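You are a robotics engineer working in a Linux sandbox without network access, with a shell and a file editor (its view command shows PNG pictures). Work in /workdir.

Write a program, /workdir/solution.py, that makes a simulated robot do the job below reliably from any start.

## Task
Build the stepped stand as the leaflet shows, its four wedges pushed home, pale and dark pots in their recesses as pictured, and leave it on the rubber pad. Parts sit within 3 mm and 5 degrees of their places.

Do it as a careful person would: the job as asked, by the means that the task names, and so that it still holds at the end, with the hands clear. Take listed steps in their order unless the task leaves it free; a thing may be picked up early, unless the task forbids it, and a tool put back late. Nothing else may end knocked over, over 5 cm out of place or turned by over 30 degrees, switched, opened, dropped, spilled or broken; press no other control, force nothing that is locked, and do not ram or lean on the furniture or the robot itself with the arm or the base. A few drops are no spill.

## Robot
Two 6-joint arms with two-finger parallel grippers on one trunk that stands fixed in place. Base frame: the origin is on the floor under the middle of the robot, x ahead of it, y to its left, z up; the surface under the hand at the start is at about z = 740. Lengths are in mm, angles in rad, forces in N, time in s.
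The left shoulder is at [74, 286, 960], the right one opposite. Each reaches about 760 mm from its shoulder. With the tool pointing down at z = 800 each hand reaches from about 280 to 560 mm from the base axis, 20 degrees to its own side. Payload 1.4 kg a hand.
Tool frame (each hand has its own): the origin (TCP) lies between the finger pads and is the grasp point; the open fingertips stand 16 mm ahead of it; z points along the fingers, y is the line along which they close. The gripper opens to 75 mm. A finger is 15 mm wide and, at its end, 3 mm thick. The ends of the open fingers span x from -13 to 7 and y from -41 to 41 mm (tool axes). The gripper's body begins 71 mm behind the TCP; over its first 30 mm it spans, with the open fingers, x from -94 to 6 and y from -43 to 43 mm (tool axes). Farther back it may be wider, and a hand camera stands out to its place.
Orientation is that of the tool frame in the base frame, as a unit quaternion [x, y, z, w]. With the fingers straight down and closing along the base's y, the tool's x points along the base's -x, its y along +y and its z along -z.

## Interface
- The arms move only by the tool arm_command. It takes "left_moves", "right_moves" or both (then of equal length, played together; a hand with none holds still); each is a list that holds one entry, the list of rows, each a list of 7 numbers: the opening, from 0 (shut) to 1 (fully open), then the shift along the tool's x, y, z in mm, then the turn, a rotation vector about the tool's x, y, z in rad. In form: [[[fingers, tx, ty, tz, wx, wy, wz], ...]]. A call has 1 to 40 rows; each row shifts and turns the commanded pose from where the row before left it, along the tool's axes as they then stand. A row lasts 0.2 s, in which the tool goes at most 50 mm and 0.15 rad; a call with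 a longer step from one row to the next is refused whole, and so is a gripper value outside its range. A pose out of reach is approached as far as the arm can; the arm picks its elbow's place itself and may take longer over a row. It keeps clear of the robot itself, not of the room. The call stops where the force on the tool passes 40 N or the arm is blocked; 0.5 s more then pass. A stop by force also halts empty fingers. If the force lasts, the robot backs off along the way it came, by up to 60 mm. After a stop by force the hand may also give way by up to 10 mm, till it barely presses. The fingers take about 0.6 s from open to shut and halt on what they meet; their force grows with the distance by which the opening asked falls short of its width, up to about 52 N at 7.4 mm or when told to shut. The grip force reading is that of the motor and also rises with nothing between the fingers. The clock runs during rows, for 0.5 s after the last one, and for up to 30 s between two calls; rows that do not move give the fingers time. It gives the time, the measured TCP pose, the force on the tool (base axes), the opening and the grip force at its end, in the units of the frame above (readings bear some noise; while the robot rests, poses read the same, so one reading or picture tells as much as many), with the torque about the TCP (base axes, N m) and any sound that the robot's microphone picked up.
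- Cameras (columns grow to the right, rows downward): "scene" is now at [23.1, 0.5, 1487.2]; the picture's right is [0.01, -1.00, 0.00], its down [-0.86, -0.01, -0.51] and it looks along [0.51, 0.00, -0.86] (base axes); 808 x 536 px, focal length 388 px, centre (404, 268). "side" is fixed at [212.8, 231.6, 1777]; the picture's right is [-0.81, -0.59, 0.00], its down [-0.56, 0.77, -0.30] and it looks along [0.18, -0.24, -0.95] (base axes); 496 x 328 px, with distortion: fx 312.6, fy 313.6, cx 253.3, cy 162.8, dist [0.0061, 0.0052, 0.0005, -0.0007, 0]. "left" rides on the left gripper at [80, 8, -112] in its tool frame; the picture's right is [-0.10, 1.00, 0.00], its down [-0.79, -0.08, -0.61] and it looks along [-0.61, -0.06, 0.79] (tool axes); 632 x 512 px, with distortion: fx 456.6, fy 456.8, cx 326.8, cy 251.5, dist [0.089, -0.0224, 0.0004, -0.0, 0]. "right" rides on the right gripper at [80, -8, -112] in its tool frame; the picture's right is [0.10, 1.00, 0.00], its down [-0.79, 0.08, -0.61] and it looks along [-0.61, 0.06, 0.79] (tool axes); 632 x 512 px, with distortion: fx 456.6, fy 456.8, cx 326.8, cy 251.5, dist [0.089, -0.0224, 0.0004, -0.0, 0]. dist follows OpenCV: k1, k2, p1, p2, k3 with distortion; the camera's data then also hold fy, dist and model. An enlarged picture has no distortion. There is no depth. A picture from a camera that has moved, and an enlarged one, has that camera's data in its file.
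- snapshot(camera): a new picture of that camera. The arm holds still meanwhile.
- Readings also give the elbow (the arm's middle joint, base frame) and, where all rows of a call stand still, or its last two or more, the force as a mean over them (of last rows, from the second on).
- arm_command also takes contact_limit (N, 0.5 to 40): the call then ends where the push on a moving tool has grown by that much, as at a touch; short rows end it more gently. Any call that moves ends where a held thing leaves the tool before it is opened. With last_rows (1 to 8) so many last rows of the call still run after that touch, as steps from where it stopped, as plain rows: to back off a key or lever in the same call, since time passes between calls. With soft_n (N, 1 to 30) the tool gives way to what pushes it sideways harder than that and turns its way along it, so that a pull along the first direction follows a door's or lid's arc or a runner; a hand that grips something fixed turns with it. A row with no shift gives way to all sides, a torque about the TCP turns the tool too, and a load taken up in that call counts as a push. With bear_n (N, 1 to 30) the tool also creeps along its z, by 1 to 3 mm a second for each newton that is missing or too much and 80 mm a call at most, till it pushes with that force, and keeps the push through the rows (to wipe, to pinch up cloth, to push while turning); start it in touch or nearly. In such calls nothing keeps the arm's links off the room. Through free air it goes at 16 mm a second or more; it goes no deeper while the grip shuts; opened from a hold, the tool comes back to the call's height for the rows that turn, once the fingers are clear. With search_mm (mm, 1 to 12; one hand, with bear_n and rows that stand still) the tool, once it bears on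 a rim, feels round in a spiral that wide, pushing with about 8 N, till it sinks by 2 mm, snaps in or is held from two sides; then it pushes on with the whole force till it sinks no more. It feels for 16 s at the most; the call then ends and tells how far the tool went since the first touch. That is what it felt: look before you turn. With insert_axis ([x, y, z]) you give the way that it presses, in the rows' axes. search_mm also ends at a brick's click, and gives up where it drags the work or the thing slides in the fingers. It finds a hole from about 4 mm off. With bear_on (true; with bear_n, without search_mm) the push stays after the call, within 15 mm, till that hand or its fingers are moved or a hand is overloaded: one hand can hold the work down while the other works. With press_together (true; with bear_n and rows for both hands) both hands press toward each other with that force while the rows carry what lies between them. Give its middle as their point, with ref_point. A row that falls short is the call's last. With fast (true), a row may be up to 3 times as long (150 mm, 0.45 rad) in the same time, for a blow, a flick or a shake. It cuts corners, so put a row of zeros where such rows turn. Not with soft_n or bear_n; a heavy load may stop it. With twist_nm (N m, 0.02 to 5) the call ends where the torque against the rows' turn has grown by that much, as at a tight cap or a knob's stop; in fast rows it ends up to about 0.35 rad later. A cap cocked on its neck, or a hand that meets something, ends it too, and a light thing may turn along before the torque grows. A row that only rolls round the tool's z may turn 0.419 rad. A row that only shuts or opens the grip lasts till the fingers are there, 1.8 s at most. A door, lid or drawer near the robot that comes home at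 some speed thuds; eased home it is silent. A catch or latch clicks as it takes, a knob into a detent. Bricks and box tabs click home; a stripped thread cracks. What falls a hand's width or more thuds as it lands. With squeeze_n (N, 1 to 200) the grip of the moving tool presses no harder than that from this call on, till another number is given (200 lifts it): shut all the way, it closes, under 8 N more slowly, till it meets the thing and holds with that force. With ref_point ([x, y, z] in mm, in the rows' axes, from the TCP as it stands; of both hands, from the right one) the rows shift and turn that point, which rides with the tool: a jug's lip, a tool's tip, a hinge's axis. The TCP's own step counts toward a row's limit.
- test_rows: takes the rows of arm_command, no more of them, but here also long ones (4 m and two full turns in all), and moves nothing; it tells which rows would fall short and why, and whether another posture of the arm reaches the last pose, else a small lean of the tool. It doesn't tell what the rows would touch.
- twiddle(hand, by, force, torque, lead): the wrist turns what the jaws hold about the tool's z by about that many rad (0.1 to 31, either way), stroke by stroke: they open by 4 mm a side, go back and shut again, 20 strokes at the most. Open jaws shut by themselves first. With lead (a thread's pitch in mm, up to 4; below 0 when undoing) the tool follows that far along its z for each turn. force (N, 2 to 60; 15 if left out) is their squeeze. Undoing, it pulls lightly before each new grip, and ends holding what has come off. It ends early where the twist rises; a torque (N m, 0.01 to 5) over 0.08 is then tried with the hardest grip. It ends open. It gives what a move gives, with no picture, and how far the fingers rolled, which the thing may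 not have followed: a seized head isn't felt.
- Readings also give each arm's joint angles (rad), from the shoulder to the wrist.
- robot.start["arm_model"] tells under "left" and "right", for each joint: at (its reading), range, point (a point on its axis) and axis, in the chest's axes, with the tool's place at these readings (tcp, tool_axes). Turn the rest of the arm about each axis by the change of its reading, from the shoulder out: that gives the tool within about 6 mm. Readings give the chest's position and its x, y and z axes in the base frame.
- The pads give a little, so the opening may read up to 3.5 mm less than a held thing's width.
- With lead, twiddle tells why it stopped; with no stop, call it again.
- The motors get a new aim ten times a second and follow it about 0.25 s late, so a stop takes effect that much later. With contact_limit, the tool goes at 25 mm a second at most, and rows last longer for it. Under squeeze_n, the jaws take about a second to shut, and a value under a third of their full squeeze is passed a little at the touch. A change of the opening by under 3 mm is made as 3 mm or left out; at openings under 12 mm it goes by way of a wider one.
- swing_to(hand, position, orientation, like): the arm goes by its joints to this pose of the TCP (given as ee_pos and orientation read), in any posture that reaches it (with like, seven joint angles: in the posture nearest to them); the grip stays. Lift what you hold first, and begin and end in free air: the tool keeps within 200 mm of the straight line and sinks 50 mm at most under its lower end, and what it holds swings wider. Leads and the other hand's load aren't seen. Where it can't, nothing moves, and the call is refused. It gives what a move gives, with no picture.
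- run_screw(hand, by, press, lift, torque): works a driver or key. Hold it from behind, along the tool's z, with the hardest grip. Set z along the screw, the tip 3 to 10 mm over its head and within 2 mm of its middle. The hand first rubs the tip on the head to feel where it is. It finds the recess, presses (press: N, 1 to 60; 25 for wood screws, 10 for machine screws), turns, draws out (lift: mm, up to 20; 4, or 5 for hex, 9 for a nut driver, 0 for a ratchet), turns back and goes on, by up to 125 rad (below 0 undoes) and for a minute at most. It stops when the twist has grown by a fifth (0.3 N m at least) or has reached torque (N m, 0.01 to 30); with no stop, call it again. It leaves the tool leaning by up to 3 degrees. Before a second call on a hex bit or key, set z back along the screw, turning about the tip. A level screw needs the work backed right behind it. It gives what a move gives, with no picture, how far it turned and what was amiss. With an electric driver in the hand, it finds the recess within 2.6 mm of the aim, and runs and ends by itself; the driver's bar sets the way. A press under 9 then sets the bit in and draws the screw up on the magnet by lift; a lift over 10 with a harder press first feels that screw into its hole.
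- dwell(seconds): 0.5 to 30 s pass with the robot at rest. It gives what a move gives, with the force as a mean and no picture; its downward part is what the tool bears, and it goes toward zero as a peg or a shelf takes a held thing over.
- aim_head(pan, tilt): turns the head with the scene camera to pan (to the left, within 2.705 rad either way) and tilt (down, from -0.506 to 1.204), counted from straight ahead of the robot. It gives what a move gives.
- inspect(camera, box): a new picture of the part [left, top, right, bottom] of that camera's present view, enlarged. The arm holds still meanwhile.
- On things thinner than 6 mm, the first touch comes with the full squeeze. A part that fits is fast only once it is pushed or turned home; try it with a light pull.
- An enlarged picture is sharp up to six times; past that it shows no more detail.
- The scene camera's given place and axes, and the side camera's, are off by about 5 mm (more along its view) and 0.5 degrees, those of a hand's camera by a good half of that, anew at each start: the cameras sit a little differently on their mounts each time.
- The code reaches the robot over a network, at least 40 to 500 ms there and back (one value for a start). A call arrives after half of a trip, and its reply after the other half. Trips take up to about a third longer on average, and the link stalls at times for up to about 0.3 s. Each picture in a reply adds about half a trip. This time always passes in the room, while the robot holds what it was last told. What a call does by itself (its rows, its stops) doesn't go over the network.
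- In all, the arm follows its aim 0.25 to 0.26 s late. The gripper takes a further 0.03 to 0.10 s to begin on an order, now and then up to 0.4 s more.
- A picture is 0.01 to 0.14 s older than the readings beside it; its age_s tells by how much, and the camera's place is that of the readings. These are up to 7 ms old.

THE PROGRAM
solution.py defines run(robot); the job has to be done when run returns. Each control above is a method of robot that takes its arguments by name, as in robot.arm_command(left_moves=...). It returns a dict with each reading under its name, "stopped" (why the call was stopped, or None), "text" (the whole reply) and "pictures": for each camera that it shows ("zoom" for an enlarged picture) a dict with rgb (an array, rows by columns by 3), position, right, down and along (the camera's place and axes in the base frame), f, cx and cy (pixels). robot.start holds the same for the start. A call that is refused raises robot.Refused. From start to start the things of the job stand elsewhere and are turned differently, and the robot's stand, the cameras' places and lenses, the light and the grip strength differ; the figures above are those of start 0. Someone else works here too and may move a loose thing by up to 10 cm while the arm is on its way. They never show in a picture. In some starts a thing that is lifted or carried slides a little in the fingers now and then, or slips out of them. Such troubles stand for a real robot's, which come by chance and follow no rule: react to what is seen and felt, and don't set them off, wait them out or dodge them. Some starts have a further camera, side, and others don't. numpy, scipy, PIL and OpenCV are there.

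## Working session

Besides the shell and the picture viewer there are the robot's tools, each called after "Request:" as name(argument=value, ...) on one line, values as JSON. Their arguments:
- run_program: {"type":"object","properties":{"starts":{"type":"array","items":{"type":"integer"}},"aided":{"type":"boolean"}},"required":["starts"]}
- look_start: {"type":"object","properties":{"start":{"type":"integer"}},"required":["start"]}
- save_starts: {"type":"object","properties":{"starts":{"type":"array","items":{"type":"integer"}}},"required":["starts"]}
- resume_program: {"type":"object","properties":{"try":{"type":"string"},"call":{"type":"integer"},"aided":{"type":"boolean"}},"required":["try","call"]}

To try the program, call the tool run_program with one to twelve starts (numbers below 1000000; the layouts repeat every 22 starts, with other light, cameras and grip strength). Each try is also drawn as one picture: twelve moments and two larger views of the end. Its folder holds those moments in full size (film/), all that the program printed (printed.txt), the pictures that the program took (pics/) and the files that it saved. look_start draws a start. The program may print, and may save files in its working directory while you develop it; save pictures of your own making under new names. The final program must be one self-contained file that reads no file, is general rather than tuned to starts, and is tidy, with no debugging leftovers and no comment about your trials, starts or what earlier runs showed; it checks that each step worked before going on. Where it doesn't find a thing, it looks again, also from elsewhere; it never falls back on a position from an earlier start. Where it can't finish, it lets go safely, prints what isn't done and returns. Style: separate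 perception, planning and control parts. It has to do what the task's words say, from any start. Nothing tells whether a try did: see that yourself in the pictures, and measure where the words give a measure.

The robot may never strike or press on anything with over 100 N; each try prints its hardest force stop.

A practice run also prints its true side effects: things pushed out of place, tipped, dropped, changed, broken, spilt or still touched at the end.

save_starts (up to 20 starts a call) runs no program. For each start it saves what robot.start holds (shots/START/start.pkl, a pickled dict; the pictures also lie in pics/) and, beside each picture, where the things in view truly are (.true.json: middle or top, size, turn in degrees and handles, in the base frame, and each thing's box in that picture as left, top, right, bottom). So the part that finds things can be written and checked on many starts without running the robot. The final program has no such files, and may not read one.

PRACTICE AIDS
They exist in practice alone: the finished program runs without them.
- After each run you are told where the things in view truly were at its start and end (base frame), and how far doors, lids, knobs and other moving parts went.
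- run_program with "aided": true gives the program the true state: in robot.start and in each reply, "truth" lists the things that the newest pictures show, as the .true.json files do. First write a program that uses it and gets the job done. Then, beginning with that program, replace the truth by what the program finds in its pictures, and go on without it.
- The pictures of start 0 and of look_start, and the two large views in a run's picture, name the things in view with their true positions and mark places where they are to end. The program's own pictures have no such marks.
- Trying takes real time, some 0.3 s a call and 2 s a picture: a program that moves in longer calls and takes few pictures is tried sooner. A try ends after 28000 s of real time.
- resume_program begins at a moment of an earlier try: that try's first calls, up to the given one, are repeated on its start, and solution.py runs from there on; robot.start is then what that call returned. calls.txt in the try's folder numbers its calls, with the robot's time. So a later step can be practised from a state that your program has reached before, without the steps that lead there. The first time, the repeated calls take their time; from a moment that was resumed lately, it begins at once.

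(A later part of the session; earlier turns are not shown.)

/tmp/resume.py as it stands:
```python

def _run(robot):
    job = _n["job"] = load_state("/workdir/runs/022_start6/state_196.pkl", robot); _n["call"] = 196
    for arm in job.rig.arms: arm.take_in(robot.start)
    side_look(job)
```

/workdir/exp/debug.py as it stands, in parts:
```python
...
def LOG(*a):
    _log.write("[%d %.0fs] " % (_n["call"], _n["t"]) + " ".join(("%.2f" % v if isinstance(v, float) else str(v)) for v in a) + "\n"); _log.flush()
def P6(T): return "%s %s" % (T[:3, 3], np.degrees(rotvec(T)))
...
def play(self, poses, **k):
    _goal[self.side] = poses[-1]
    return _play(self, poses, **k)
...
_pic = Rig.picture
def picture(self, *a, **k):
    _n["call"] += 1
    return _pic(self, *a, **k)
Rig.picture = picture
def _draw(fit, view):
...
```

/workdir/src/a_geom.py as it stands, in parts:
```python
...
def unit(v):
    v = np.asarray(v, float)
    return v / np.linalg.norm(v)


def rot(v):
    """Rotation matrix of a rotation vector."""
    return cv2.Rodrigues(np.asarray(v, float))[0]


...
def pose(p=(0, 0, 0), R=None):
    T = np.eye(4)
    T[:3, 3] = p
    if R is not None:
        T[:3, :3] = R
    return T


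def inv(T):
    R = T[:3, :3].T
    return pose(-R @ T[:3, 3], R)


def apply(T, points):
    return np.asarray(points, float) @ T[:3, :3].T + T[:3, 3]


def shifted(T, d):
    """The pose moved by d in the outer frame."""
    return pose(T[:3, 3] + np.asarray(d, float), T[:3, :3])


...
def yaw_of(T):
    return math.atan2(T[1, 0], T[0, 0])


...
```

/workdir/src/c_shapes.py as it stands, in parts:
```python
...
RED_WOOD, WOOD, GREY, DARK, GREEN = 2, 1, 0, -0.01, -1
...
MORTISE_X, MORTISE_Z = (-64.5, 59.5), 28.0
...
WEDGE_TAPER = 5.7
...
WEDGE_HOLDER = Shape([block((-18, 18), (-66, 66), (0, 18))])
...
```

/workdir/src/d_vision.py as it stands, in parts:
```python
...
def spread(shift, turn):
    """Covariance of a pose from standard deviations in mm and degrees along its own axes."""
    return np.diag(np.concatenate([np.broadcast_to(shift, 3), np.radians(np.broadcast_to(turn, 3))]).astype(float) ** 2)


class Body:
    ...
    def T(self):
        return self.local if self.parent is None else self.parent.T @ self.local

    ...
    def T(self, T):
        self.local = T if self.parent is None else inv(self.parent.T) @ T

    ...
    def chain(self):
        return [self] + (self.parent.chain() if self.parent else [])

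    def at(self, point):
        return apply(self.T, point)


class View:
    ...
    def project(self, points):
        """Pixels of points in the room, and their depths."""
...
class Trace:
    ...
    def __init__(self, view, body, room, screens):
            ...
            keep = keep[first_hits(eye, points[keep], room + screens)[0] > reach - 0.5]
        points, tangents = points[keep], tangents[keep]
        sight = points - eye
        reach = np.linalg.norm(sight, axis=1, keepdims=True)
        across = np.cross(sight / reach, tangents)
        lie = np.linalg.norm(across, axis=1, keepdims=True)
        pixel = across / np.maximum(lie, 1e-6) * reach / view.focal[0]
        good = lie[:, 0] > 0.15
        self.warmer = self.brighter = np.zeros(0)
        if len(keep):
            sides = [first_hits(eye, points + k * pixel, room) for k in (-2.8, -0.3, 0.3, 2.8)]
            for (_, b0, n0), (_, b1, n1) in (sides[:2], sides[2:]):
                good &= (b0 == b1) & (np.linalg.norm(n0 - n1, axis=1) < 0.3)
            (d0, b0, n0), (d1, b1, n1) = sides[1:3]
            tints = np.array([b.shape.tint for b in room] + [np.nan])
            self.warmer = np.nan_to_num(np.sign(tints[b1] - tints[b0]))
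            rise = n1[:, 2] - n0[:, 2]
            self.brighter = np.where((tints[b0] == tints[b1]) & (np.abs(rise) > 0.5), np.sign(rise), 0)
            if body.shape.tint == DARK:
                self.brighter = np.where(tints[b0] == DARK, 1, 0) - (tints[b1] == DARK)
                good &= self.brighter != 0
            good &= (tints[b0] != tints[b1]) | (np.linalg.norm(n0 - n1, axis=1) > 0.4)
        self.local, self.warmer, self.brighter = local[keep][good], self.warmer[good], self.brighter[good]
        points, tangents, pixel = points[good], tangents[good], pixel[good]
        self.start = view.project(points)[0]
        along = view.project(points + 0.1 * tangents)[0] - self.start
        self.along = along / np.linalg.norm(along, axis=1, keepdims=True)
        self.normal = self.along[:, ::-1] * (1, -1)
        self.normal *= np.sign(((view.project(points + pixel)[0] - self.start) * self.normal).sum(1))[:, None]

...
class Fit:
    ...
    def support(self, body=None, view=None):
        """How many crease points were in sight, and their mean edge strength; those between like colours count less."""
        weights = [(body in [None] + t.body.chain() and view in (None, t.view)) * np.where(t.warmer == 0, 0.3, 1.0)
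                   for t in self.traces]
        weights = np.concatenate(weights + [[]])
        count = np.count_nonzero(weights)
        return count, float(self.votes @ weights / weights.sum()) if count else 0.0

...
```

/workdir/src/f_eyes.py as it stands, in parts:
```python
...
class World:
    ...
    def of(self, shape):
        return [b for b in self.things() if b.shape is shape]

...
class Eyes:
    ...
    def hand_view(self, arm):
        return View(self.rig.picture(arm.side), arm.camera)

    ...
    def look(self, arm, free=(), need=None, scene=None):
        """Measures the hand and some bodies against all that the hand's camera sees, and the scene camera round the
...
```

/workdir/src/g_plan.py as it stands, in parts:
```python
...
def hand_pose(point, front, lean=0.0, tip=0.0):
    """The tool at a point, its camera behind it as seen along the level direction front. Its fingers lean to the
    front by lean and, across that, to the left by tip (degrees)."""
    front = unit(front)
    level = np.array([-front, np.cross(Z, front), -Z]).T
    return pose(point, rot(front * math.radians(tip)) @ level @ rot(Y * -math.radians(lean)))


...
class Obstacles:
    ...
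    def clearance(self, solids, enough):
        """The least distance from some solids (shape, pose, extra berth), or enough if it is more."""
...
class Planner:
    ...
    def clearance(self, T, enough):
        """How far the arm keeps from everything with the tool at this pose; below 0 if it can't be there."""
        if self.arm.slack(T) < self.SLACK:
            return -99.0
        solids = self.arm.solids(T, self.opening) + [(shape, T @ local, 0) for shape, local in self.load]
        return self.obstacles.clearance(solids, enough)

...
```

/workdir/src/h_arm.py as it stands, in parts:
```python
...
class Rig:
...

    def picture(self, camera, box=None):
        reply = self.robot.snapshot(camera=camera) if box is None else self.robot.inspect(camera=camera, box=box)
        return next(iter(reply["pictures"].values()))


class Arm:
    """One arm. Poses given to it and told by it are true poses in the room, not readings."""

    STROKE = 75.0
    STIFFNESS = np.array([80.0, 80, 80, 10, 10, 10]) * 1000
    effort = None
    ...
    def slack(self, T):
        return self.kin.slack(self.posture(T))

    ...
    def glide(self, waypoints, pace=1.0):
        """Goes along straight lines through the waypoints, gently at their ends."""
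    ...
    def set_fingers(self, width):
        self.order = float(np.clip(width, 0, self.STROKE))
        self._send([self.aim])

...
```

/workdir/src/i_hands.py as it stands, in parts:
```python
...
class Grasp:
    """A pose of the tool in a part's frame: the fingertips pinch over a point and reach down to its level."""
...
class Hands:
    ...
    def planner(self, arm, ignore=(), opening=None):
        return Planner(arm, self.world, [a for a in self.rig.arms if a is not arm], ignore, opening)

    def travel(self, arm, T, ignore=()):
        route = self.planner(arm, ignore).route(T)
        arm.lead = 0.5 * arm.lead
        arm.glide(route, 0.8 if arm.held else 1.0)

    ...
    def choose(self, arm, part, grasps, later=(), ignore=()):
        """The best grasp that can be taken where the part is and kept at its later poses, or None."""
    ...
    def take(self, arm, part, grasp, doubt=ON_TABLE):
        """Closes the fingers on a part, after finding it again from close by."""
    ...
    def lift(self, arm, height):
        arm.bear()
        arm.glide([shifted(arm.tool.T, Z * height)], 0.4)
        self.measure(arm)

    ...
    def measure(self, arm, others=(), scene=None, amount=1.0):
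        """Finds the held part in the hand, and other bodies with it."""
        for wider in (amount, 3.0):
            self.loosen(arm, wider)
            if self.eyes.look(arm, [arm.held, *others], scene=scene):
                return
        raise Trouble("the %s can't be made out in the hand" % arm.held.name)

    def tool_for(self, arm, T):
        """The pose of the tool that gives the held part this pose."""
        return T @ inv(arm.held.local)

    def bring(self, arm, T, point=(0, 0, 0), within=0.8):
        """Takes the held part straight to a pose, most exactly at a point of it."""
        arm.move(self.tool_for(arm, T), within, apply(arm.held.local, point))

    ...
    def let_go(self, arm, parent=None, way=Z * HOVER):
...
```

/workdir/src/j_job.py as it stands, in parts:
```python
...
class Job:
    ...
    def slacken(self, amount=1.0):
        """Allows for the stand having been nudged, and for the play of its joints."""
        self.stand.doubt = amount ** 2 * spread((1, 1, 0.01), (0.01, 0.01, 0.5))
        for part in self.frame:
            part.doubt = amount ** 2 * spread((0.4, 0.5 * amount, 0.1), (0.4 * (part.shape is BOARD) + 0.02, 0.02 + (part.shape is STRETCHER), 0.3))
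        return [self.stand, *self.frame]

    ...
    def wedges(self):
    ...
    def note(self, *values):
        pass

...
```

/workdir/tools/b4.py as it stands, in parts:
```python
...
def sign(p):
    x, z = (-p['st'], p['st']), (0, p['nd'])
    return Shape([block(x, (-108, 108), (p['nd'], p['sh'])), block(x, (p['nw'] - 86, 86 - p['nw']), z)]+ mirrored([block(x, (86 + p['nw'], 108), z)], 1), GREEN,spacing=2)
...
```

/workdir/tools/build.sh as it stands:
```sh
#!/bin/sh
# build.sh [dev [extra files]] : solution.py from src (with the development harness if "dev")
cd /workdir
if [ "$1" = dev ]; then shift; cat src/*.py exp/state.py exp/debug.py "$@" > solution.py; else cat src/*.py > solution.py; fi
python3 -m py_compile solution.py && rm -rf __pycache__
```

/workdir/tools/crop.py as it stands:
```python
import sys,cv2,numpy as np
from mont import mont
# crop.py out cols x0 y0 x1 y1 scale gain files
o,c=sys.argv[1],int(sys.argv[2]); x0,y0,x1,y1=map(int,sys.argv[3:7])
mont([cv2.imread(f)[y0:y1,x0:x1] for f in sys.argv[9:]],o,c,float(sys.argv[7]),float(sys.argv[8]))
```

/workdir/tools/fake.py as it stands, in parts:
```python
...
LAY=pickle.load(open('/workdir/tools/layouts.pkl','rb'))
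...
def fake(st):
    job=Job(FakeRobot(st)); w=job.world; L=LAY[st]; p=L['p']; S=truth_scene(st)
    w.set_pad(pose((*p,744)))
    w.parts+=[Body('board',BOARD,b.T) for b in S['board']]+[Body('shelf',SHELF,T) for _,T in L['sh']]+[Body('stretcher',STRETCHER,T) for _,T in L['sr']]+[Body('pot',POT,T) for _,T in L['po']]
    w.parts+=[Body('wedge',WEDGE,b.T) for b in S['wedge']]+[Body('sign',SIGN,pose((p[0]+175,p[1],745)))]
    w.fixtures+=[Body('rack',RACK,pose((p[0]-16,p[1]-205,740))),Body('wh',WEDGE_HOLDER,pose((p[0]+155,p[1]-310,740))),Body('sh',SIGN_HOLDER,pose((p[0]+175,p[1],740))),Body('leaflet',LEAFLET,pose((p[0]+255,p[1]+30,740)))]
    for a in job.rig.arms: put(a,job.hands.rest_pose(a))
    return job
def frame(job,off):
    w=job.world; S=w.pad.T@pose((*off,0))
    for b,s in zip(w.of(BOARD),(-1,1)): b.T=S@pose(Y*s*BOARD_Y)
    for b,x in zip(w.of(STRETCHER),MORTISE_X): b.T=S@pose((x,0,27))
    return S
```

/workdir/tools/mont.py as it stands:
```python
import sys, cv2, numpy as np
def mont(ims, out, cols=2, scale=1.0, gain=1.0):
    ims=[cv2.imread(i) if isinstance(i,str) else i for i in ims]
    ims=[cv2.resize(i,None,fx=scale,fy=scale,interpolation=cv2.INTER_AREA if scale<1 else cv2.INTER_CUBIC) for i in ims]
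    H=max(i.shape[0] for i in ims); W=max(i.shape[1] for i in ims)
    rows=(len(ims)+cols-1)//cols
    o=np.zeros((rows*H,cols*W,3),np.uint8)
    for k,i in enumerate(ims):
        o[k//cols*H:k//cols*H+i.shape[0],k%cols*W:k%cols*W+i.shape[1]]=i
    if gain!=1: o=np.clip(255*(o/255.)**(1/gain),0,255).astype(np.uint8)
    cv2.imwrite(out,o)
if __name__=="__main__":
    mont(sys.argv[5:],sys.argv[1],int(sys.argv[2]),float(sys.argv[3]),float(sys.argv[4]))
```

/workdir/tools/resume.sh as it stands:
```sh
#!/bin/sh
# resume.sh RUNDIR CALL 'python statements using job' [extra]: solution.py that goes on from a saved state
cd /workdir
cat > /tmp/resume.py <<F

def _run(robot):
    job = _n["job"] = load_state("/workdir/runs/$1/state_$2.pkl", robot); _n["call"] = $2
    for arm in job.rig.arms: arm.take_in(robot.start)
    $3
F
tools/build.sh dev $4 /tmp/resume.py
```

```bash
cd /workdir && python3 - <<'E'
s=open('exp/debug.py').read()
s=s.replace('''def picture(self, *a, **k):
    _n["call"] += 1
    return _pic(self, *a, **k)
''','''def picture(self, camera, box=None):
    _n["call"] += 1
    r = self.robot.snapshot(camera=camera) if box is None else self.robot.inspect(camera=camera, box=box)
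    _n["truth"] = r.get("truth")
    return next(iter(r["pictures"].values()))
def TRUE(word):
    t = _n.get("truth") or []
    t = t.get("things", t) if isinstance(t, dict) else t
    return " ".join("%s yaw %s tilt %s z %s;" % (x.get("centre"), x.get("yaw"), x.get("tilt"), x.get("foot_top_z")) for x in t if word in x["name"]) if isinstance(t, list) else str(t)[:300]
''')
open('exp/debug.py','w').write(s)
E
cat > /tmp/ex.py <<'E'

def seat(job, side, index, depth, flip):
    board, stretcher = job.boards[side > 0], job.frame[2 + index]
    face = side * apply(inv(stretcher.T), board.at((MORTISE_X[index], 6 * side, MORTISE_Z + 6)))[1]
    spare = max(0, 108.3 - face - 12 - 0.2 * max(depth, 0))
    R = rot(X * -side * math.radians(WEDGE_TAPER)) @ np.array([-side * flip * Y, side * flip * X, Z]).T
    return stretcher.T @ pose((0, side * (face + 6 + spare / 2), 6 - depth), R)

def trial(job, index, lean, forces):
    hands, arm, side, flip = job.hands, job.right, -1, -1
    stretcher = job.frame[2 + index]
    part = job.loose.pop(0)
    place = lambda d: seat(job, side, index, d, flip)
    want = Grasp((0, 0, 30), X, 7, lean, spare=12)
    here = part.T
    for spot in [job.frame[2 + i].T @ pose((0, y, 6), rot(Z * a)) for a in (0, -1.57, -0.8, 0.8, 1.57) for i in (0, 1) for y in (0, 35)]:
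        first = hands.choose(arm, part, [Grasp((0, 0, 30), X, 7, l, merit=-0.1 * abs(l - 24), spare=12) for l in range(8, 48, 4)], [shifted(spot, 2 * Z)], job.world.of(WEDGE_HOLDER))
        part.T = spot
        second = first and hands.choose(arm, part, [want])
        part.T = here
        if second: break
    LOG("NOTE spot", P6(spot), first, second)
    hands.take(arm, part, first, spread((1, 1, 0.1), 1.5))
    hands.lift(arm, 25)
    hands.travel(arm, hands.tool_for(arm, shifted(spot, Z * 14)))
    hands.measure(arm)
    hands.bring(arm, shifted(spot, Z * 2))
    arm.glide([hands.tool_for(arm, shifted(spot, -Z * 2))], 0.1)
    hands.let_go(arm)
    part.T = pose((*part.T[:2, 3], spot[2, 3]), rot(Z * yaw_of(part.T)))
    part.doubt = spread((1, 1, 0.1), (0.1, 0.1, 3))
    job.note("stood", job.eyes.look(arm, [part]), P6(inv(spot) @ part.T))
    hands.take(arm, part, want, spread((1, 1, 0.1), (0.1, 0.1, 2)))
    hands.lift(arm, 25)
    hands.travel(arm, hands.tool_for(arm, place(-14)))
    for depth, amount in ((-4, 1.0), (-3, 0.2)):
        hands.measure(arm, job.slacken(amount)[:1], amount=amount)
        hands.bring(arm, place(depth), within=1.0)
    job.note("before", apply(inv(place(0)), part.T[:3, 3]))
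    drift = np.zeros(3); across = stretcher.T[:3, 0]
    for offset in (0, 1.2, -1.2, 0, 2.4, -2.4):
        arm.play([hands.tool_for(arm, shifted(place(d), offset * across - drift)) for d in (-3, -3, -1.5, 0, 1.5, 3, 4.5, 6, 7.5, 9, 10, 10)])
        reached = part.T[:3, 3] - place(0)[:3, 3]
        job.note("peck", offset, reached, arm.force)
        if reached[2] < -7: break
        drift += 0.4 * (reached * (1, 1, 0) - offset * across)
    def tell(word):
        job.eyes.look(arm, [part, *job.slacken()[:1]])
        job.note(word, P6(inv(stretcher.T) @ part.T), arm.force, TRUE("wedge"))
    for depth in (16, 22):
        arm.glide([hands.tool_for(arm, place(depth))], 0.15)
        job.note("pushed", depth, P6(inv(stretcher.T) @ part.T), arm.force)
    tell("in")
    for force in forces:
        for f in np.linspace(0, force, 4)[1:]:
            arm.effort = -f * Z, apply(part.local, (0, 0, 20))
            arm.play([hands.tool_for(arm, place(22))] * 4)
            job.note("pressed", f, P6(inv(stretcher.T) @ part.T), arm.force)
        arm.effort = None
        arm.play([hands.tool_for(arm, place(21))] * 4)
        tell("eased")
        for d in (17, 13, 9):
            arm.glide([hands.tool_for(arm, place(d))], 0.15)
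            job.note("pulled", d, P6(inv(stretcher.T) @ part.T), arm.force)
        tell("pulled")
        arm.glide([hands.tool_for(arm, place(22))], 0.15)
    hands.let_go(arm, job.stand, Z * 25 + Y * side * 10)
    tell("left")

def both(job):
    Job.wedge = lambda *a: None
    job.wedges()
    trial(job, 1, -32, (4, 12, 25))
    trial(job, 0, -12, (25,))
E
tools/resume.sh 022_start6 196 'both(job)' /tmp/ex.py
```

```text
(no output)
```

Request:
resume_program(try="022_start6", call=196, aided=true)

```text
start 6: the program ran to its end; ended at 305 s after 3 calls; force stops 0; side effects: none; picture: runs/027_start6/film.png
truly, at the start (base frame, mm): rubber pad top [365.0, 0.0, 744.0], turned -90.0 degrees; stepped side board middle [349.0, -179.0, 847.0], turned 0.0 degrees; stepped side board middle [349.0, -231.0, 847.0], turned 0.0 degrees; tenoned stretcher middle [522.0, 248.0, 746.0], turned -87.0 degrees; tenoned stretcher middle [577.0, 299.0, 746.0], turned -91.0 degrees; wedge middle [520.0, -259.0, 765.0], turned 0.0 degrees; wedge middle [520.0, -293.0, 765.0], turned 0.0 degrees; wedge middle [520.0, -327.0, 765.0], turned 0.0 degrees; wedge middle [520.0, -361.0, 765.0], turned 0.0 degrees; step shelf middle [246.0, 261.0, 745.0], turned -91.0 degrees; pale little pot middle [549.0, -188.0, 768.0], turned -72.0 degrees; dark little pot middle [262.0, -300.0, 768.0], turned 67.0 degrees; step shelf middle [353.0, 260.0, 745.0], turned -91.0 degrees; dark little pot middle [613.0, -289.0, 768.0], turned 17.0 degrees; pale little pot middle [358.0, -325.0, 768.0], turned -67.0 degrees; step shelf middle [442.0, 291.0, 745.0], turned -96.0 degrees
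truly, at the end (base frame, mm): rubber pad top [365.0, 0.0, 744.0], turned -90.0 degrees; stepped side board middle [357.0, -101.0, 846.0], turned 0.0 degrees; stepped side board middle [356.0, 71.0, 846.0], turned 0.0 degrees; tenoned stretcher middle [416.0, -15.0, 772.0], turned -90.0 degrees; tenoned stretcher middle [292.0, -15.0, 772.0], turned -90.0 degrees; wedge middle [520.0, -259.0, 765.0], turned 0.0 degrees; wedge middle [520.0, -293.0, 765.0], turned 0.0 degrees; wedge middle [520.0, -327.0, 765.0], turned 0.0 degrees; wedge middle [520.0, -361.0, 765.0], turned 0.0 degrees; step shelf middle [246.0, 261.0, 745.0], turned -91.0 degrees; pale little pot middle [549.0, -188.0, 768.0], turned -72.0 degrees; dark little pot middle [262.0, -300.0, 768.0], turned 67.0 degrees; step shelf middle [353.0, 260.0, 745.0], turned -91.0 degrees; dark little pot middle [613.0, -289.0, 768.0], turned 17.0 degrees; pale little pot middle [358.0, -325.0, 768.0], turned -67.0 degrees; step shelf middle [442.0, 291.0, 745.0], turned -96.0 degrees
AttributeError: 'NoneType' object has no attribute 'opening'
```

```bash
cd /workdir/tools && cat > w2.py <<'E'
from fake import *
def runs(v):
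    v=list(v); out=[]
    for a in v:
        if out and a-out[-1][1]<=4: out[-1][1]=a
        else: out.append([a,a])
    return ','.join('%d..%d'%tuple(o) for o in out) or '-'
leans=range(-48,64,4)
G={l:Grasp((0,0,30),X,7,l,spare=12) for l in leans}
for st in (6,7,3,14):
    job=fake(st); S=frame(job,(-10,-14)); w=job.world; H=job.hands
    print('layout',st,LAY[st]['p'])
    for name,p in (('front',(-64.5,0,33)),('frontL',(-64.5,40,33)),('back',(59.5,0,33)),('pad',(0,0,0))):
        line=name
        for a in (-90,-60,-30,0,30,60,90):
            T=S@pose(p,rot(Z*math.radians(a))); res=[]
            for arm in (job.right,job.left):
                pl=H.planner(arm,[],19)
                res.append(runs(l for l in leans if all(pl.clearance(U,3)>1 and arm.slack(U)>.06 for U in [shifted(T@G[l].T,Z*u) for u in (2,45)])))
            line+=' | %d R %s L %s'%(a,*res)
        print(line)
E
python3 w2.py
```

```text
layout 6 [365.   0.]
front | -90 R - L -16..60 | -60 R -8..16 L -8..60 | -30 R -8..20 L -8..24 | 0 R -20..20 L -20..20 | 30 R -8..24 L -8..20 | 60 R -8..60 L -8..12 | 90 R -20..60 L -
frontL | -90 R - L -20..56 | -60 R -24..12 L -16..60 | -30 R -32..20 L -16..24 | 0 R 0..20 L 0..20 | 30 R -4..24 L -4..20 | 60 R -8..60 L -8..20 | 90 R -12..60 L -
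back | -90 R - L 16..24 | -60 R 16..24 L 16..40 | -30 R 20..48 L 20..48 | 0 R -4..60 L 0..60 | 30 R 20..48 L 20..48 | 60 R 16..40 L 16..20 | 90 R 16..24 L -
pad | -90 R - L 16..36 | -60 R 12..28 L 12..40 | -30 R 20..48 L 20..48 | 0 R -16..-16,4..60 L 4..60 | 30 R 20..48 L 20..48 | 60 R 12..40 L 12..24 | 90 R 16..36 L -
layout 7 [415.   0.]
front | -90 R - L -8..60 | -60 R -8..28 L -4..60 | -30 R -8..60 L -8..60 | 0 R -16..60 L -12..60 | 30 R -8..60 L -8..60 | 60 R -8..60 L -8..24 | 90 R -16..60 L -
frontL | -90 R - L -16..56 | -60 R -24..20 L -12..60 | -30 R -32..60 L -12..60 | 0 R 0..60 L 0..60 | 30 R -4..60 L -4..60 | 60 R -4..60 L -8..28 | 90 R -8..60 L -
back | -90 R - L 16..28 | -60 R 16..16 L 16..40 | -30 R 20..48 L 20..48 | 0 R 8..60 L 12..60 | 30 R 20..48 L 20..48 | 60 R 16..40 L - | 90 R 16..28 L -
pad | -90 R - L 16..36 | -60 R 12..36 L 12..40 | -30 R 20..48 L 20..48 | 0 R 4..60 L 4..60 | 30 R 20..48 L 20..48 | 60 R 12..40 L 12..32 | 90 R 16..36 L -
layout 3 [ 315. -100.]
front | -90 R -24..-24 L 0..60 | -60 R -8..20 L 0..28 | -30 R -8..16 L -4..16 | 0 R -40..-36,-16..16 L -12..16 | 30 R -8..16 L -8..16 | 60 R -8..28 L - | 90 R -24..60 L -
frontL | -90 R - L -8..56 | -60 R -24..16 L -8..28 | -30 R -32..16 L -8..16 | 0 R 0..16 L 0..16 | 30 R -4..16 L -4..16 | 60 R -8..28 L - | 90 R -16..60 L -
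back | -90 R - L 16..20 | -60 R 16..24 L 16..40 | -30 R 20..48 L 20..48 | 0 R -20..60 L 12..60 | 30 R 20..48 L - | 60 R 16..40 L - | 90 R 16..32 L -
pad | -90 R - L 16..40 | -60 R 12..36 L 12..40 | -30 R 20..24 L 20..32 | 0 R -32..-12,4..16 L 0..16 | 30 R 20..32 L 20..24 | 60 R 12..40 L - | 90 R 16..32 L -
layout 14 [ 415. -100.]
front | -90 R -24..-8 L 8..60 | -60 R -8..40 L 8..60 | -30 R -8..60 L 8..60 | 0 R -24..60 L 8..60 | 30 R -8..60 L -4..40 | 60 R -8..60 L -8..8 | 90 R -24..60 L -
frontL | -90 R - L 0..56 | -60 R -24..36 L 4..60 | -30 R -32..60 L 0..60 | 0 R 0..60 L 0..60 | 30 R -4..60 L -4..60 | 60 R -8..60 L -8..12 | 90 R -16..60 L -
back | -90 R - L - | -60 R 16..32 L 28..40 | -30 R 20..48 L 28..48 | 0 R -4..60 L 36..60 | 30 R 20..48 L - | 60 R 16..40 L - | 90 R 16..32 L -
pad | -90 R - L 20..40 | -60 R 12..40 L 16..40 | -30 R 20..48 L 20..48 | 0 R -16..60 L 20..60 | 30 R 20..48 L - | 60 R 12..40 L - | 90 R 16..28 L -
```

```bash
cd /workdir && sed -i 's/for a in (0, -1.57, -0.8, 0.8, 1.57) for i in (0, 1) for y in (0, 35)/for a in (1.57, -0.52, 0) for i in (0, 1) for y in (0, 40, 48)/' /tmp/ex.py && tools/resume.sh 022_start6 196 'both(job)' /tmp/ex.py
```

```text
(no output)
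```

Request:
resume_program(try="022_start6", call=196, aided=true)

```text
start 6: the program ran to its end; ended at 347 s after 30 calls; force stops 0; side effects: none; picture: runs/028_start6/film.png
truly, at the start (base frame, mm): rubber pad top [365.0, 0.0, 744.0], turned -90.0 degrees; stepped side board middle [349.0, -179.0, 847.0], turned 0.0 degrees; stepped side board middle [349.0, -231.0, 847.0], turned 0.0 degrees; tenoned stretcher middle [522.0, 248.0, 746.0], turned -87.0 degrees; tenoned stretcher middle [577.0, 299.0, 746.0], turned -91.0 degrees; wedge middle [520.0, -259.0, 765.0], turned 0.0 degrees; wedge middle [520.0, -293.0, 765.0], turned 0.0 degrees; wedge middle [520.0, -327.0, 765.0], turned 0.0 degrees; wedge middle [520.0, -361.0, 765.0], turned 0.0 degrees; step shelf middle [246.0, 261.0, 745.0], turned -91.0 degrees; pale little pot middle [549.0, -188.0, 768.0], turned -72.0 degrees; dark little pot middle [262.0, -300.0, 768.0], turned 67.0 degrees; step shelf middle [353.0, 260.0, 745.0], turned -91.0 degrees; dark little pot middle [613.0, -289.0, 768.0], turned 17.0 degrees; pale little pot middle [358.0, -325.0, 768.0], turned -67.0 degrees; step shelf middle [442.0, 291.0, 745.0], turned -96.0 degrees
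truly, at the end (base frame, mm): rubber pad top [365.0, 0.0, 744.0], turned -90.0 degrees; stepped side board middle [357.0, -101.0, 846.0], turned 0.0 degrees; stepped side board middle [356.0, 71.0, 846.0], turned 0.0 degrees; tenoned stretcher middle [416.0, -15.0, 772.0], turned -90.0 degrees; tenoned stretcher middle [292.0, -15.0, 772.0], turned -90.0 degrees; wedge middle [292.0, 25.0, 798.0], turned -29.0 degrees; wedge middle [520.0, -293.0, 765.0], turned 0.0 degrees; wedge middle [520.0, -327.0, 765.0], turned 0.0 degrees; wedge middle [520.0, -361.0, 765.0], turned 0.0 degrees; step shelf middle [246.0, 261.0, 745.0], turned -91.0 degrees; pale little pot middle [549.0, -188.0, 768.0], turned -72.0 degrees; dark little pot middle [262.0, -300.0, 768.0], turned 67.0 degrees; step shelf middle [353.0, 260.0, 745.0], turned -91.0 degrees; dark little pot middle [613.0, -289.0, 768.0], turned 17.0 degrees; pale little pot middle [358.0, -325.0, 768.0], turned -67.0 degrees; step shelf middle [442.0, 291.0, 745.0], turned -96.0 degrees
<run_path>.Missing: the wedge is not where it was
```

```bash
cd /workdir/runs/028_start6 && grep -E "NOTE|fit|route" log.txt | cut -c1-200 | tail -22; ls f0*
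```

```text
[198 0s]   fit 1 0.0s 0/0.00 130/0.83 | wedge holder 130/0.83 d[-0.3 -0.8  0. ] [-0.  -0.   0.1]
[199 0s]   fit 2 0.1s 331/0.82 | wedge 83/0.85 d[-0.3 -0.1 -0. ] [-0.7 -0.2 -1.1]; wedge 83/0.83 d[-0.3  0.1 -0. ] [-0.3 -0.2 -1.5]; wedge 84/0.79 d[-0.4 -0.1 -0. ] [-0.8  0.1 -1.5]; wedge 81/0.79 d[-
[199 0s] NOTE spot [293.5  32.8 777.1] [  0.2  -0.6 -29.4] <<run_path>.Grasp object at 0x7fd8548aea50> <<run_path>.Grasp object at 0x7fd8548b0410>
[199 0s] > route 
[199 0s]   route [[448.0, -289.0, 873.0], [518.0, -250.0, 837.0]] 0.6s
[201 310s]   fit 3 0.2s 689/0.79 | hand 0/0.00 d[0.6 1.1 1.5] [-0.1  0.   0. ]; wedge 77/0.88 d[0.  0.4 0. ] [ 0.8 -0.1  2. ]
[203 312s]   fit 4 0.2s 647/0.74 | hand 0/0.00 d[0.  0.3 0.2] [0.  0.2 0.2]; wedge 61/0.80 d[ 0.   0.1 -0. ] [ 0.   0.3 -0.3]
[211 322s]   fit 5 0.2s 699/0.74 | hand 67/0.69 d[0.  0.1 0.4] [0.  0.1 0.2]; wedge 67/0.69 d[ 0.2 -0.3  0.7] [-0.3  0.1 -0.4]
[211 322s] > route 
[211 322s] > route  
[211 322s]   route [[409.0, -111.0, 955.0], [288.0, 36.0, 836.0]] 0.2s
[211 322s]   route [[409.0, -111.0, 955.0], [288.0, 36.0, 836.0]] 0.6s
[213 329s]   fit 6 0.3s 790/0.83 | hand 68/0.80 d[ 0.1  0.1 -0.2] [ 0.  -0.3 -0. ]; wedge 68/0.80 d[ 0.5  0.2 -0.1] [ 0.2 -0.5 -0.3]
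[222 340s]   fit 7 0.3s 973/0.85 | hand 0/0.00 d[-0.   0.3  0. ] [-0.  -0.2  0.1]; wedge 69/0.90 d[-0.2  0.2  0. ] [-0.   0.   0.8]
[222 340s] NOTE stood True [0.6 0.3 0. ] [-0.4  0.6  0.6]
[222 340s] > route 
[222 340s]   route [[299.0, 30.0, 869.0]] 0.0s
[224 344s]   fit 8 0.3s 674/0.82 | hand 0/0.00 d[-1.4  1.2 -0.3] [-0.1 -0.6 -0.1]; wedge 42/0.60 d[-0.7  0.2 -0. ] [-0.  -0.  -0.1]
[226 346s]   fit 9 0.2s 533/0.78 | hand 0/0.00 d[-0.4  0.3 -0.3] [ 0.1 -0.3 -0. ]; wedge 42/0.46 d[-0.   0.1 -0. ] [-0.  -0.   0.1]
f001_0.jpg
f001_1.jpg
f002_0.jpg
f003_0.jpg
f004_0.jpg
f005_0.jpg
f006_0.jpg
f007_0.jpg
f008_0.jpg
f009_0.jpg
```

```bash
cd /workdir/runs/028_start6 && python3 ../../tools/crop.py /tmp/m.png 3 200 60 440 300 1.8 1.2 f007_0.jpg f008_0.jpg f009_0.jpg
```

```text
(no output)
```

View /tmp/m.png

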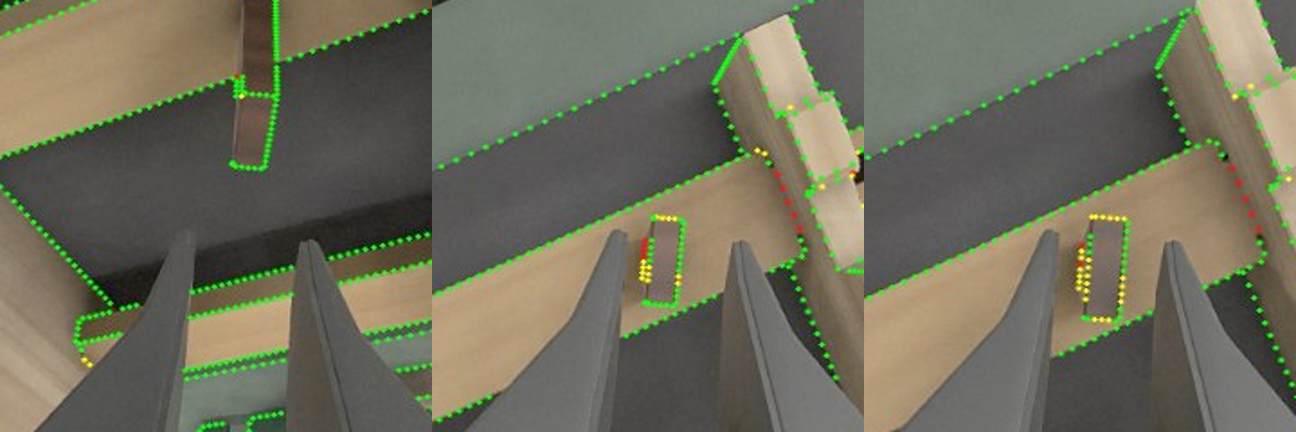

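```bash
cd /workdir && python3 - <<'E'
s=open('src/d_vision.py').read()
s=s.replace("self.warmer = self.brighter = np.zeros(0)","self.warmer = self.brighter = self.telling = np.zeros(0)")
s=s.replace("""            self.warmer = np.nan_to_num(np.sign(tints[b1] - tints[b0]))
""","""            contrast = np.nan_to_num(np.sign(tints[b1] - tints[b0]))
            self.warmer = contrast * (np.minimum(tints[b0], tints[b1]) < WOOD)
            self.telling = np.where(contrast == 0, 0.3, 1.0)
""")
s=s.replace("""        self.local, self.warmer, self.brighter = local[keep][good], self.warmer[good], self.brighter[good]
""","""        self.local = local[keep][good]
        self.warmer, self.brighter, self.telling = self.warmer[good], self.brighter[good], self.telling[good]
""")
s=s.replace("""(body in [None] + t.body.chain() and view in (None, t.view)) * np.where(t.warmer == 0, 0.3, 1.0)
                   for t in self.traces]""","""(body in [None] + t.body.chain() and view in (None, t.view)) * t.telling for t in self.traces]""")
open('src/d_vision.py','w').write(s)
E
tools/resume.sh 022_start6 196 'both(job)' /tmp/ex.py
```

```text
(no output)
```

Request:
resume_program(try="022_start6", call=196, aided=true)

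```text
start 6: the program ran to its end; ended at 556 s after 156 calls; force stops 0; side effects: none; picture: runs/029_start6/film.png
truly, at the start (base frame, mm): rubber pad top [365.0, 0.0, 744.0], turned -90.0 degrees; stepped side board middle [349.0, -179.0, 847.0], turned 0.0 degrees; stepped side board middle [349.0, -231.0, 847.0], turned 0.0 degrees; tenoned stretcher middle [522.0, 248.0, 746.0], turned -87.0 degrees; tenoned stretcher middle [577.0, 299.0, 746.0], turned -91.0 degrees; wedge middle [520.0, -259.0, 765.0], turned 0.0 degrees; wedge middle [520.0, -293.0, 765.0], turned 0.0 degrees; wedge middle [520.0, -327.0, 765.0], turned 0.0 degrees; wedge middle [520.0, -361.0, 765.0], turned 0.0 degrees; step shelf middle [246.0, 261.0, 745.0], turned -91.0 degrees; pale little pot middle [549.0, -188.0, 768.0], turned -72.0 degrees; dark little pot middle [262.0, -300.0, 768.0], turned 67.0 degrees; step shelf middle [353.0, 260.0, 745.0], turned -91.0 degrees; dark little pot middle [613.0, -289.0, 768.0], turned 17.0 degrees; pale little pot middle [358.0, -325.0, 768.0], turned -67.0 degrees; step shelf middle [442.0, 291.0, 745.0], turned -96.0 degrees
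truly, at the end (base frame, mm): rubber pad top [365.0, 0.0, 744.0], turned -90.0 degrees; stepped side board middle [358.0, -99.0, 846.0], turned 1.0 degrees; stepped side board middle [356.0, 74.0, 846.0], turned 1.0 degrees; tenoned stretcher middle [416.0, -12.0, 772.0], turned -89.0 degrees; tenoned stretcher middle [292.0, -14.0, 772.0], turned -89.0 degrees; wedge middle [418.0, -113.0, 785.0], turned -87.0 degrees; wedge middle [293.0, -115.0, 785.0], turned -87.0 degrees; wedge middle [520.0, -327.0, 765.0], turned 0.0 degrees; wedge middle [520.0, -361.0, 765.0], turned 0.0 degrees; step shelf middle [246.0, 261.0, 745.0], turned -91.0 degrees; pale little pot middle [472.0, -177.0, 768.0], turned -78.0 degrees; dark little pot middle [262.0, -300.0, 768.0], turned 67.0 degrees; step shelf middle [353.0, 260.0, 745.0], turned -91.0 degrees; dark little pot middle [613.0, -289.0, 768.0], turned 17.0 degrees; pale little pot middle [358.0, -325.0, 768.0], turned -67.0 degrees; step shelf middle [442.0, 291.0, 745.0], turned -96.0 degrees
```

```bash
cd /workdir/runs/029_start6 && grep -E "NOTE" log.txt | sed 's/\[5[0-9.]*, -[23][0-9.]*, 765.0\] yaw [^;]*;//g; s/NOTE//' | cut -c1-210
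```

```text
[199 0s]  spot [293.5  32.8 777.1] [  0.2  -0.6 -29.4] <<run_path>.Grasp object at 0x7f52dd616ad0> <<run_path>.Grasp object at 0x7f52dd61c2d0>
[223 341s]  stood True [2.1 0.2 0. ] [-0.4  0.6  0. ]
[241 370s]  before [-0.7 -0.   3.4]
[242 373s]  peck 0 [-0.4  1.8  0.4] [-1.2 -3.6  5.3]
[243 376s]  peck 1.20 [-0.8  0.7 -0.2] [-2.9 -3.4  7.4]
[244 379s]  peck -1.20 [-1.1  0.5 -0.4] [ 0.1 -2.5  5.4]
[245 382s]  peck 0 [-1.4 -0.7 -0.5] [-2.2 -3.4  6.1]
[246 385s]  peck 2.40 [-0.1 -1.  -0.4] [-3.  -4.   5.7]
[247 388s]  peck -2.40 [-0.6 -1.3 -0.3] [-2.  -4.9  6.6]
[248 390s]  pushed 16 [  -0.8 -101.4    5.1] [  4.7   5.5 -90.3] [-2.5 -5.6  7.3]
[249 393s]  pushed 22 [  0.9 -97.    4. ] [  6.2   6.7 -90.1] [-2.5 -3.8  7.3]
[250 393s]  in [  0.1 -99.7   5.3] [  6.2   6.1 -91.1] [-2.5 -3.8  7.3] [419.0, -115.0, 797.0] yaw -90.0 tilt 10 z [775.0, 818.0];   
[251 395s]  pressed 1.33 [  1.9 -99.3   1. ] [  6.2   6.2 -90.4] [-1.2 -4.   8.7]
[252 396s]  pressed 2.67 [  1.5 -99.7  -0.9] [  5.8   6.2 -90.4] [-1.7 -5.4  8.9]
[253 398s]  pressed 4.00 [  1.  -99.4  -4.8] [  5.7   5.8 -90.3] [-0.8 -3.5  8.1]
[255 399s]  eased [  0.5 -99.2  -3.3] [  5.8   6.  -90.8] [-1.6 -3.7  5. ] [420.0, -112.0, 788.0] yaw -89.0 tilt 10 z [767.0, 810.0];   
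[256 401s]  pulled 17 [  0.9 -98.4  -2.8] [  5.5   5.7 -90.1] [-0.6 -2.3  3.7]
[257 403s]  pulled 13 [  0.9 -98.5  -2.6] [  5.4   5.6 -90.1] [ 0.9 -1.8  2.1]
[258 405s]  pulled 9 [   0.3 -100.1   -2.9] [  4.6   4.4 -90.2] [-1.  -0.2 -0.5]
[259 405s]  pulled [  0.4 -99.8  -3.4] [  4.6   3.7 -90.2] [-1.  -0.2 -0.5] [419.0, -112.0, 788.0] yaw -88.0 tilt 8 z [767.0, 809.0];   
[261 408s]  pressed 4.00 [ -0.3 -97.1  -5.3] [  5.1   5.8 -89.9] [-1.9 -3.   8.2]
[262 410s]  pressed 8.00 [ -1.2 -99.   -9. ] [  4.6   5.5 -89.8] [-0.7 -2.9 11.4]
[263 411s]  pressed 12.00 [ -1.4 -99.3  -9.5] [  4.5   5.4 -89.8] [-0.5 -2.6 14.9]
[265 413s]  eased [  0.7 -99.4  -5.9] [  5.3   5.2 -90.5] [-1.  -2.   4.4] [420.0, -112.0, 785.0] yaw -88.0 tilt 9 z [764.0, 806.0];   
[266 415s]  pulled 17 [  0.8 -99.4  -5.9] [  5.    5.3 -90.1] [-2.2 -1.8  2.4]
[267 417s]  pulled 13 [   1.1 -100.    -5.7] [  4.8   5.1 -90. ] [ 1.7 -0.6  0.8]
[268 418s]  pulled 9 [   0.4 -101.2   -4.4] [  4.3   4.6 -90.2] [ 0.6 -0.1 -0.8]
[269 418s]  pulled [  0.2 -99.8  -4.7] [  4.9   3.8 -90.2] [ 0.6 -0.1 -0.8] [419.0, -112.0, 786.0] yaw -88.0 tilt 8 z [765.0, 807.0];   
[271 422s]  pressed 8.33 [ -0.4 -98.7  -8.1] [  4.9   4.7 -89.8] [-1.4 -3.6 11.9]
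[272 423s]  pressed 16.67 [ -1.6 -99.9 -10.2] [  4.4   4.7 -89.8] [-1.2 -3.3 20.3]
[273 425s]  pressed 25.00 [  -4.5 -101.3  -12.9] [  4.1   4.6 -89.6] [-0.8 -4.8 28.3]
[275 427s]  eased [  1.  -99.9  -6.8] [  5.7   5.6 -90.5] [-1.3 -2.6  2.2] [420.0, -112.0, 785.0] yaw -88.0 tilt 11 z [763.0, 807.0];   
[276 429s]  pulled 17 [   1.7 -100.1   -6.2] [  5.3   5.3 -90.5] [ 0.3 -2.8  1.5]
[277 430s]  pulled 13 [   1.6 -100.2   -5.7] [  4.2   4.2 -89.9] [-1.4 -1.1  0.1]
[278 432s]  pulled 9 [   0.5 -100.4   -5.3] [  4.1   4.2 -89.8] [ 1.1 -0.4 -1. ]
[279 432s]  pulled [   0.5 -100.4   -4.9] [  4.2   4.3 -90.1] [ 1.1 -0.4 -1. ] [419.0, -110.0, 786.0] yaw -87.0 tilt 9 z [764.0, 807.0];   
[284 438s]  left [  0.4 -99.3  -5.9] [  4.3   4.5 -90.3] [ 0.7  0.  -0.3] [420.0, -111.0, 785.0] yaw -87.0 tilt 9 z [763.0, 806.0];   
[284 438s]  spot [293.5  -5.7 777.1] [-0.5 -0.5 91.8] <<run_path>.Grasp object at 0x7f52dd6908d0> <<run_path>.Grasp object at 0x7f52dd616ad0>
[305 475s]  stood True [0.9 0.5 0. ] [ 0.5 -0.   2.2]
[329 515s]  before [-0.5 -1.6  3. ]
[330 518s]  peck 0 [-0.5  1.6 -4.1] [-0.4 -2.8  6.3]
[331 522s]  peck 1.20 [-3.1 -0.3 -5.2] [-0.8 -2.3  5.1]
[332 524s]  peck -1.20 [-5.3 -1.4 -5.7] [-2.3 -2.5  6.5]
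[333 528s]  peck 0 [-4.9 -1.8 -6.7] [-1.5 -2.1  6.3]
[334 531s]  peck 2.40 [ 0.1 -1.1 -6.6] [-0.9 -2.2  4.3]
[335 534s]  peck -2.40 [-0.3 -1.2 -6.4] [-0.6 -2.8  5.9]
[336 536s]  pushed 16 [  -1.1 -100.6   -4.6] [  4.4   4.4 -90. ] [-0.1 -1.7  4.7]
[337 538s]  pushed 22 [ -0.6 -99.3  -6.6] [  4.6   4.7 -89.9] [-2.3 -4.2  8.7]
[338 538s]  in [ -0.6 -99.3  -6.6] [  4.6   4.7 -89.9] [-2.3 -4.2  8.7] [419.0, -111.0, 786.0] yaw -87.0 tilt 9 z [764.0, 807.0]; [295.0, -114.0, 786.0] yaw -88.0 tilt 6 z [765.0, 807.0];  
[339 539s]  pressed 8.33 [  -1.4 -100.3   -7.8] [  4.2   4.7 -90.1] [-1.4 -5.3 18. ]
[340 541s]  pressed 16.67 [  -4.3 -101.6  -11. ] [  3.4   4.9 -89.9] [-1.4 -6.5 24.8]
[341 542s]  pressed 25.00 [  -8.4 -105.4  -14.8] [  2.2   4.6 -89.8] [-1.5 -5.7 32.1]
[343 544s]  eased [   0.1 -100.1   -8.6] [  4.9   5.6 -90.7] [-0.3 -3.8  6.4] [419.0, -113.0, 785.0] yaw -87.0 tilt 9 z [764.0, 806.0]; [296.0, -115.0, 785.0] yaw -88.0 tilt 10 z [764.0, 806.0];  
[344 546s]  pulled 17 [   0.6 -100.9   -8.5] [  4.7   4.8 -90.5] [-1.8 -2.4  3.4]
[345 548s]  pulled 13 [   0.1 -100.8   -8.1] [  4.3   4.2 -90.2] [ 0.2 -1.1 -0.7]
[346 549s]  pulled 9 [  -1.3 -100.9   -5.1] [  3.9   4.2 -89.7] [ 0.1 -0.6 -2.6]
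[347 549s]  pulled [  -0.9 -100.6   -5.2] [  3.7   3.9 -89.5] [ 0.1 -0.6 -2.6] [419.0, -113.0, 786.0] yaw -87.0 tilt 9 z [764.0, 807.0]; [294.0, -115.0, 789.0] yaw -87.0 tilt 8 z [767.0, 810.0];  
[352 555s]  left [ -2.3 -99.8  -9.2] [  4.2   4.9 -89.8] [ 0.5 -0.7 -0.2] [418.0, -113.0, 785.0] yaw -87.0 tilt 9 z [764.0, 806.0]; [293.0, -115.0, 785.0] yaw -87.0 tilt 9 z [764.0, 806.0];  
```

```bash
cd /workdir && ls runs/029_start6/*.pkl && cat > /tmp/ex2.py <<'E'

def peer(job, p, name, options, size=70, arm=None):
    hands = job.hands; L = arm or job.right
    for front, lean, dist in options:
        T = hand_pose((0, 0, 0), front, lean)
        C = T @ L.camera.local
        d = unit(C[:3, 2] - 0.25 * C[:3, 1])
        T = shifted(T, p - d * dist - C[:3, 3])
        if hands.planner(L).clearance(T, 8) < 6: LOG("NOTE no", front, lean, dist); continue
        hands.travel(L, T); job.eyes.look(L)
        v = job.eyes.hand_view(L); c = v.project(p)[0]
        pic = job.rig.picture(L.side, [int(x) for x in (c[0] - size, c[1] - size * .81, c[0] + size, c[1] + size * .81)])
        cv2.imwrite(name + ".png", pic["rgb"][..., ::-1])
        pickle.dump((pic, job.stand.T, L.camera.T), open(name + ".pkl", "wb"))
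        return
def looks(job):
    job.right.set_fingers(75)
    p = job.stand.at((-64.5, -101, 33))
    peer(job, p, "a", [(rot(Z * a) @ X, l, d) for l in (45, 40, 35, 30, 25, 15) for a in (0.1, 0.25, 0.4) for d in (200, 170, 230)])
    peer(job, p, "b", [(rot(Z * a) @ X, l, d) for l in (45, 40, 35, 30, 25, 15) for a in (0.7, 0.9) for d in (200, 170, 230)])
E
tools/resume.sh 029_start6 352 'looks(job)' /tmp/ex2.py; tail -1 runs/029_start6/calls.txt
```

```text
runs/029_start6/moves.pkl
runs/029_start6/state_196.pkl
runs/029_start6/state_352.pkl
352 555.4 s snapshot
```

Request:
resume_program(try="029_start6", call=352, aided=true)

```text
start 6: the program ran to its end; ended at 569 s after 9 calls; force stops 0; side effects: none; picture: runs/030_start6/film.png
truly, at the start (base frame, mm): rubber pad top [365.0, 0.0, 744.0], turned -90.0 degrees; stepped side board middle [349.0, -179.0, 847.0], turned 0.0 degrees; stepped side board middle [349.0, -231.0, 847.0], turned 0.0 degrees; tenoned stretcher middle [522.0, 248.0, 746.0], turned -87.0 degrees; tenoned stretcher middle [577.0, 299.0, 746.0], turned -91.0 degrees; wedge middle [520.0, -259.0, 765.0], turned 0.0 degrees; wedge middle [520.0, -293.0, 765.0], turned 0.0 degrees; wedge middle [520.0, -327.0, 765.0], turned 0.0 degrees; wedge middle [520.0, -361.0, 765.0], turned 0.0 degrees; step shelf middle [246.0, 261.0, 745.0], turned -91.0 degrees; pale little pot middle [549.0, -188.0, 768.0], turned -72.0 degrees; dark little pot middle [262.0, -300.0, 768.0], turned 67.0 degrees; step shelf middle [353.0, 260.0, 745.0], turned -91.0 degrees; dark little pot middle [613.0, -289.0, 768.0], turned 17.0 degrees; pale little pot middle [358.0, -325.0, 768.0], turned -67.0 degrees; step shelf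 middle [442.0, 291.0, 745.0], turned -96.0 degrees
truly, at the end (base frame, mm): rubber pad top [365.0, 0.0, 744.0], turned -90.0 degrees; stepped side board middle [358.0, -99.0, 846.0], turned 1.0 degrees; stepped side board middle [356.0, 74.0, 846.0], turned 1.0 degrees; tenoned stretcher middle [416.0, -12.0, 772.0], turned -89.0 degrees; tenoned stretcher middle [292.0, -14.0, 772.0], turned -89.0 degrees; wedge middle [418.0, -113.0, 785.0], turned -87.0 degrees; wedge middle [293.0, -115.0, 785.0], turned -87.0 degrees; wedge middle [520.0, -327.0, 765.0], turned 0.0 degrees; wedge middle [520.0, -361.0, 765.0], turned 0.0 degrees; step shelf middle [246.0, 261.0, 745.0], turned -91.0 degrees; pale little pot middle [472.0, -177.0, 768.0], turned -78.0 degrees; dark little pot middle [262.0, -300.0, 768.0], turned 67.0 degrees; step shelf middle [353.0, 260.0, 745.0], turned -91.0 degrees; dark little pot middle [613.0, -289.0, 768.0], turned 17.0 degrees; pale little pot middle [358.0, -325.0, 768.0], turned -67.0 degrees; step shelf middle [442.0, 291.0, 745.0], turned -96.0 degrees
```

```bash
cd /workdir/runs/030_start6 && ls *.png && grep -c "NOTE no" log.txt; python3 ../../tools/mont.py /tmp/m.png 2 1.0 1.5 a.png b.png
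```

```text
a.png
b.png
film.png
53
```

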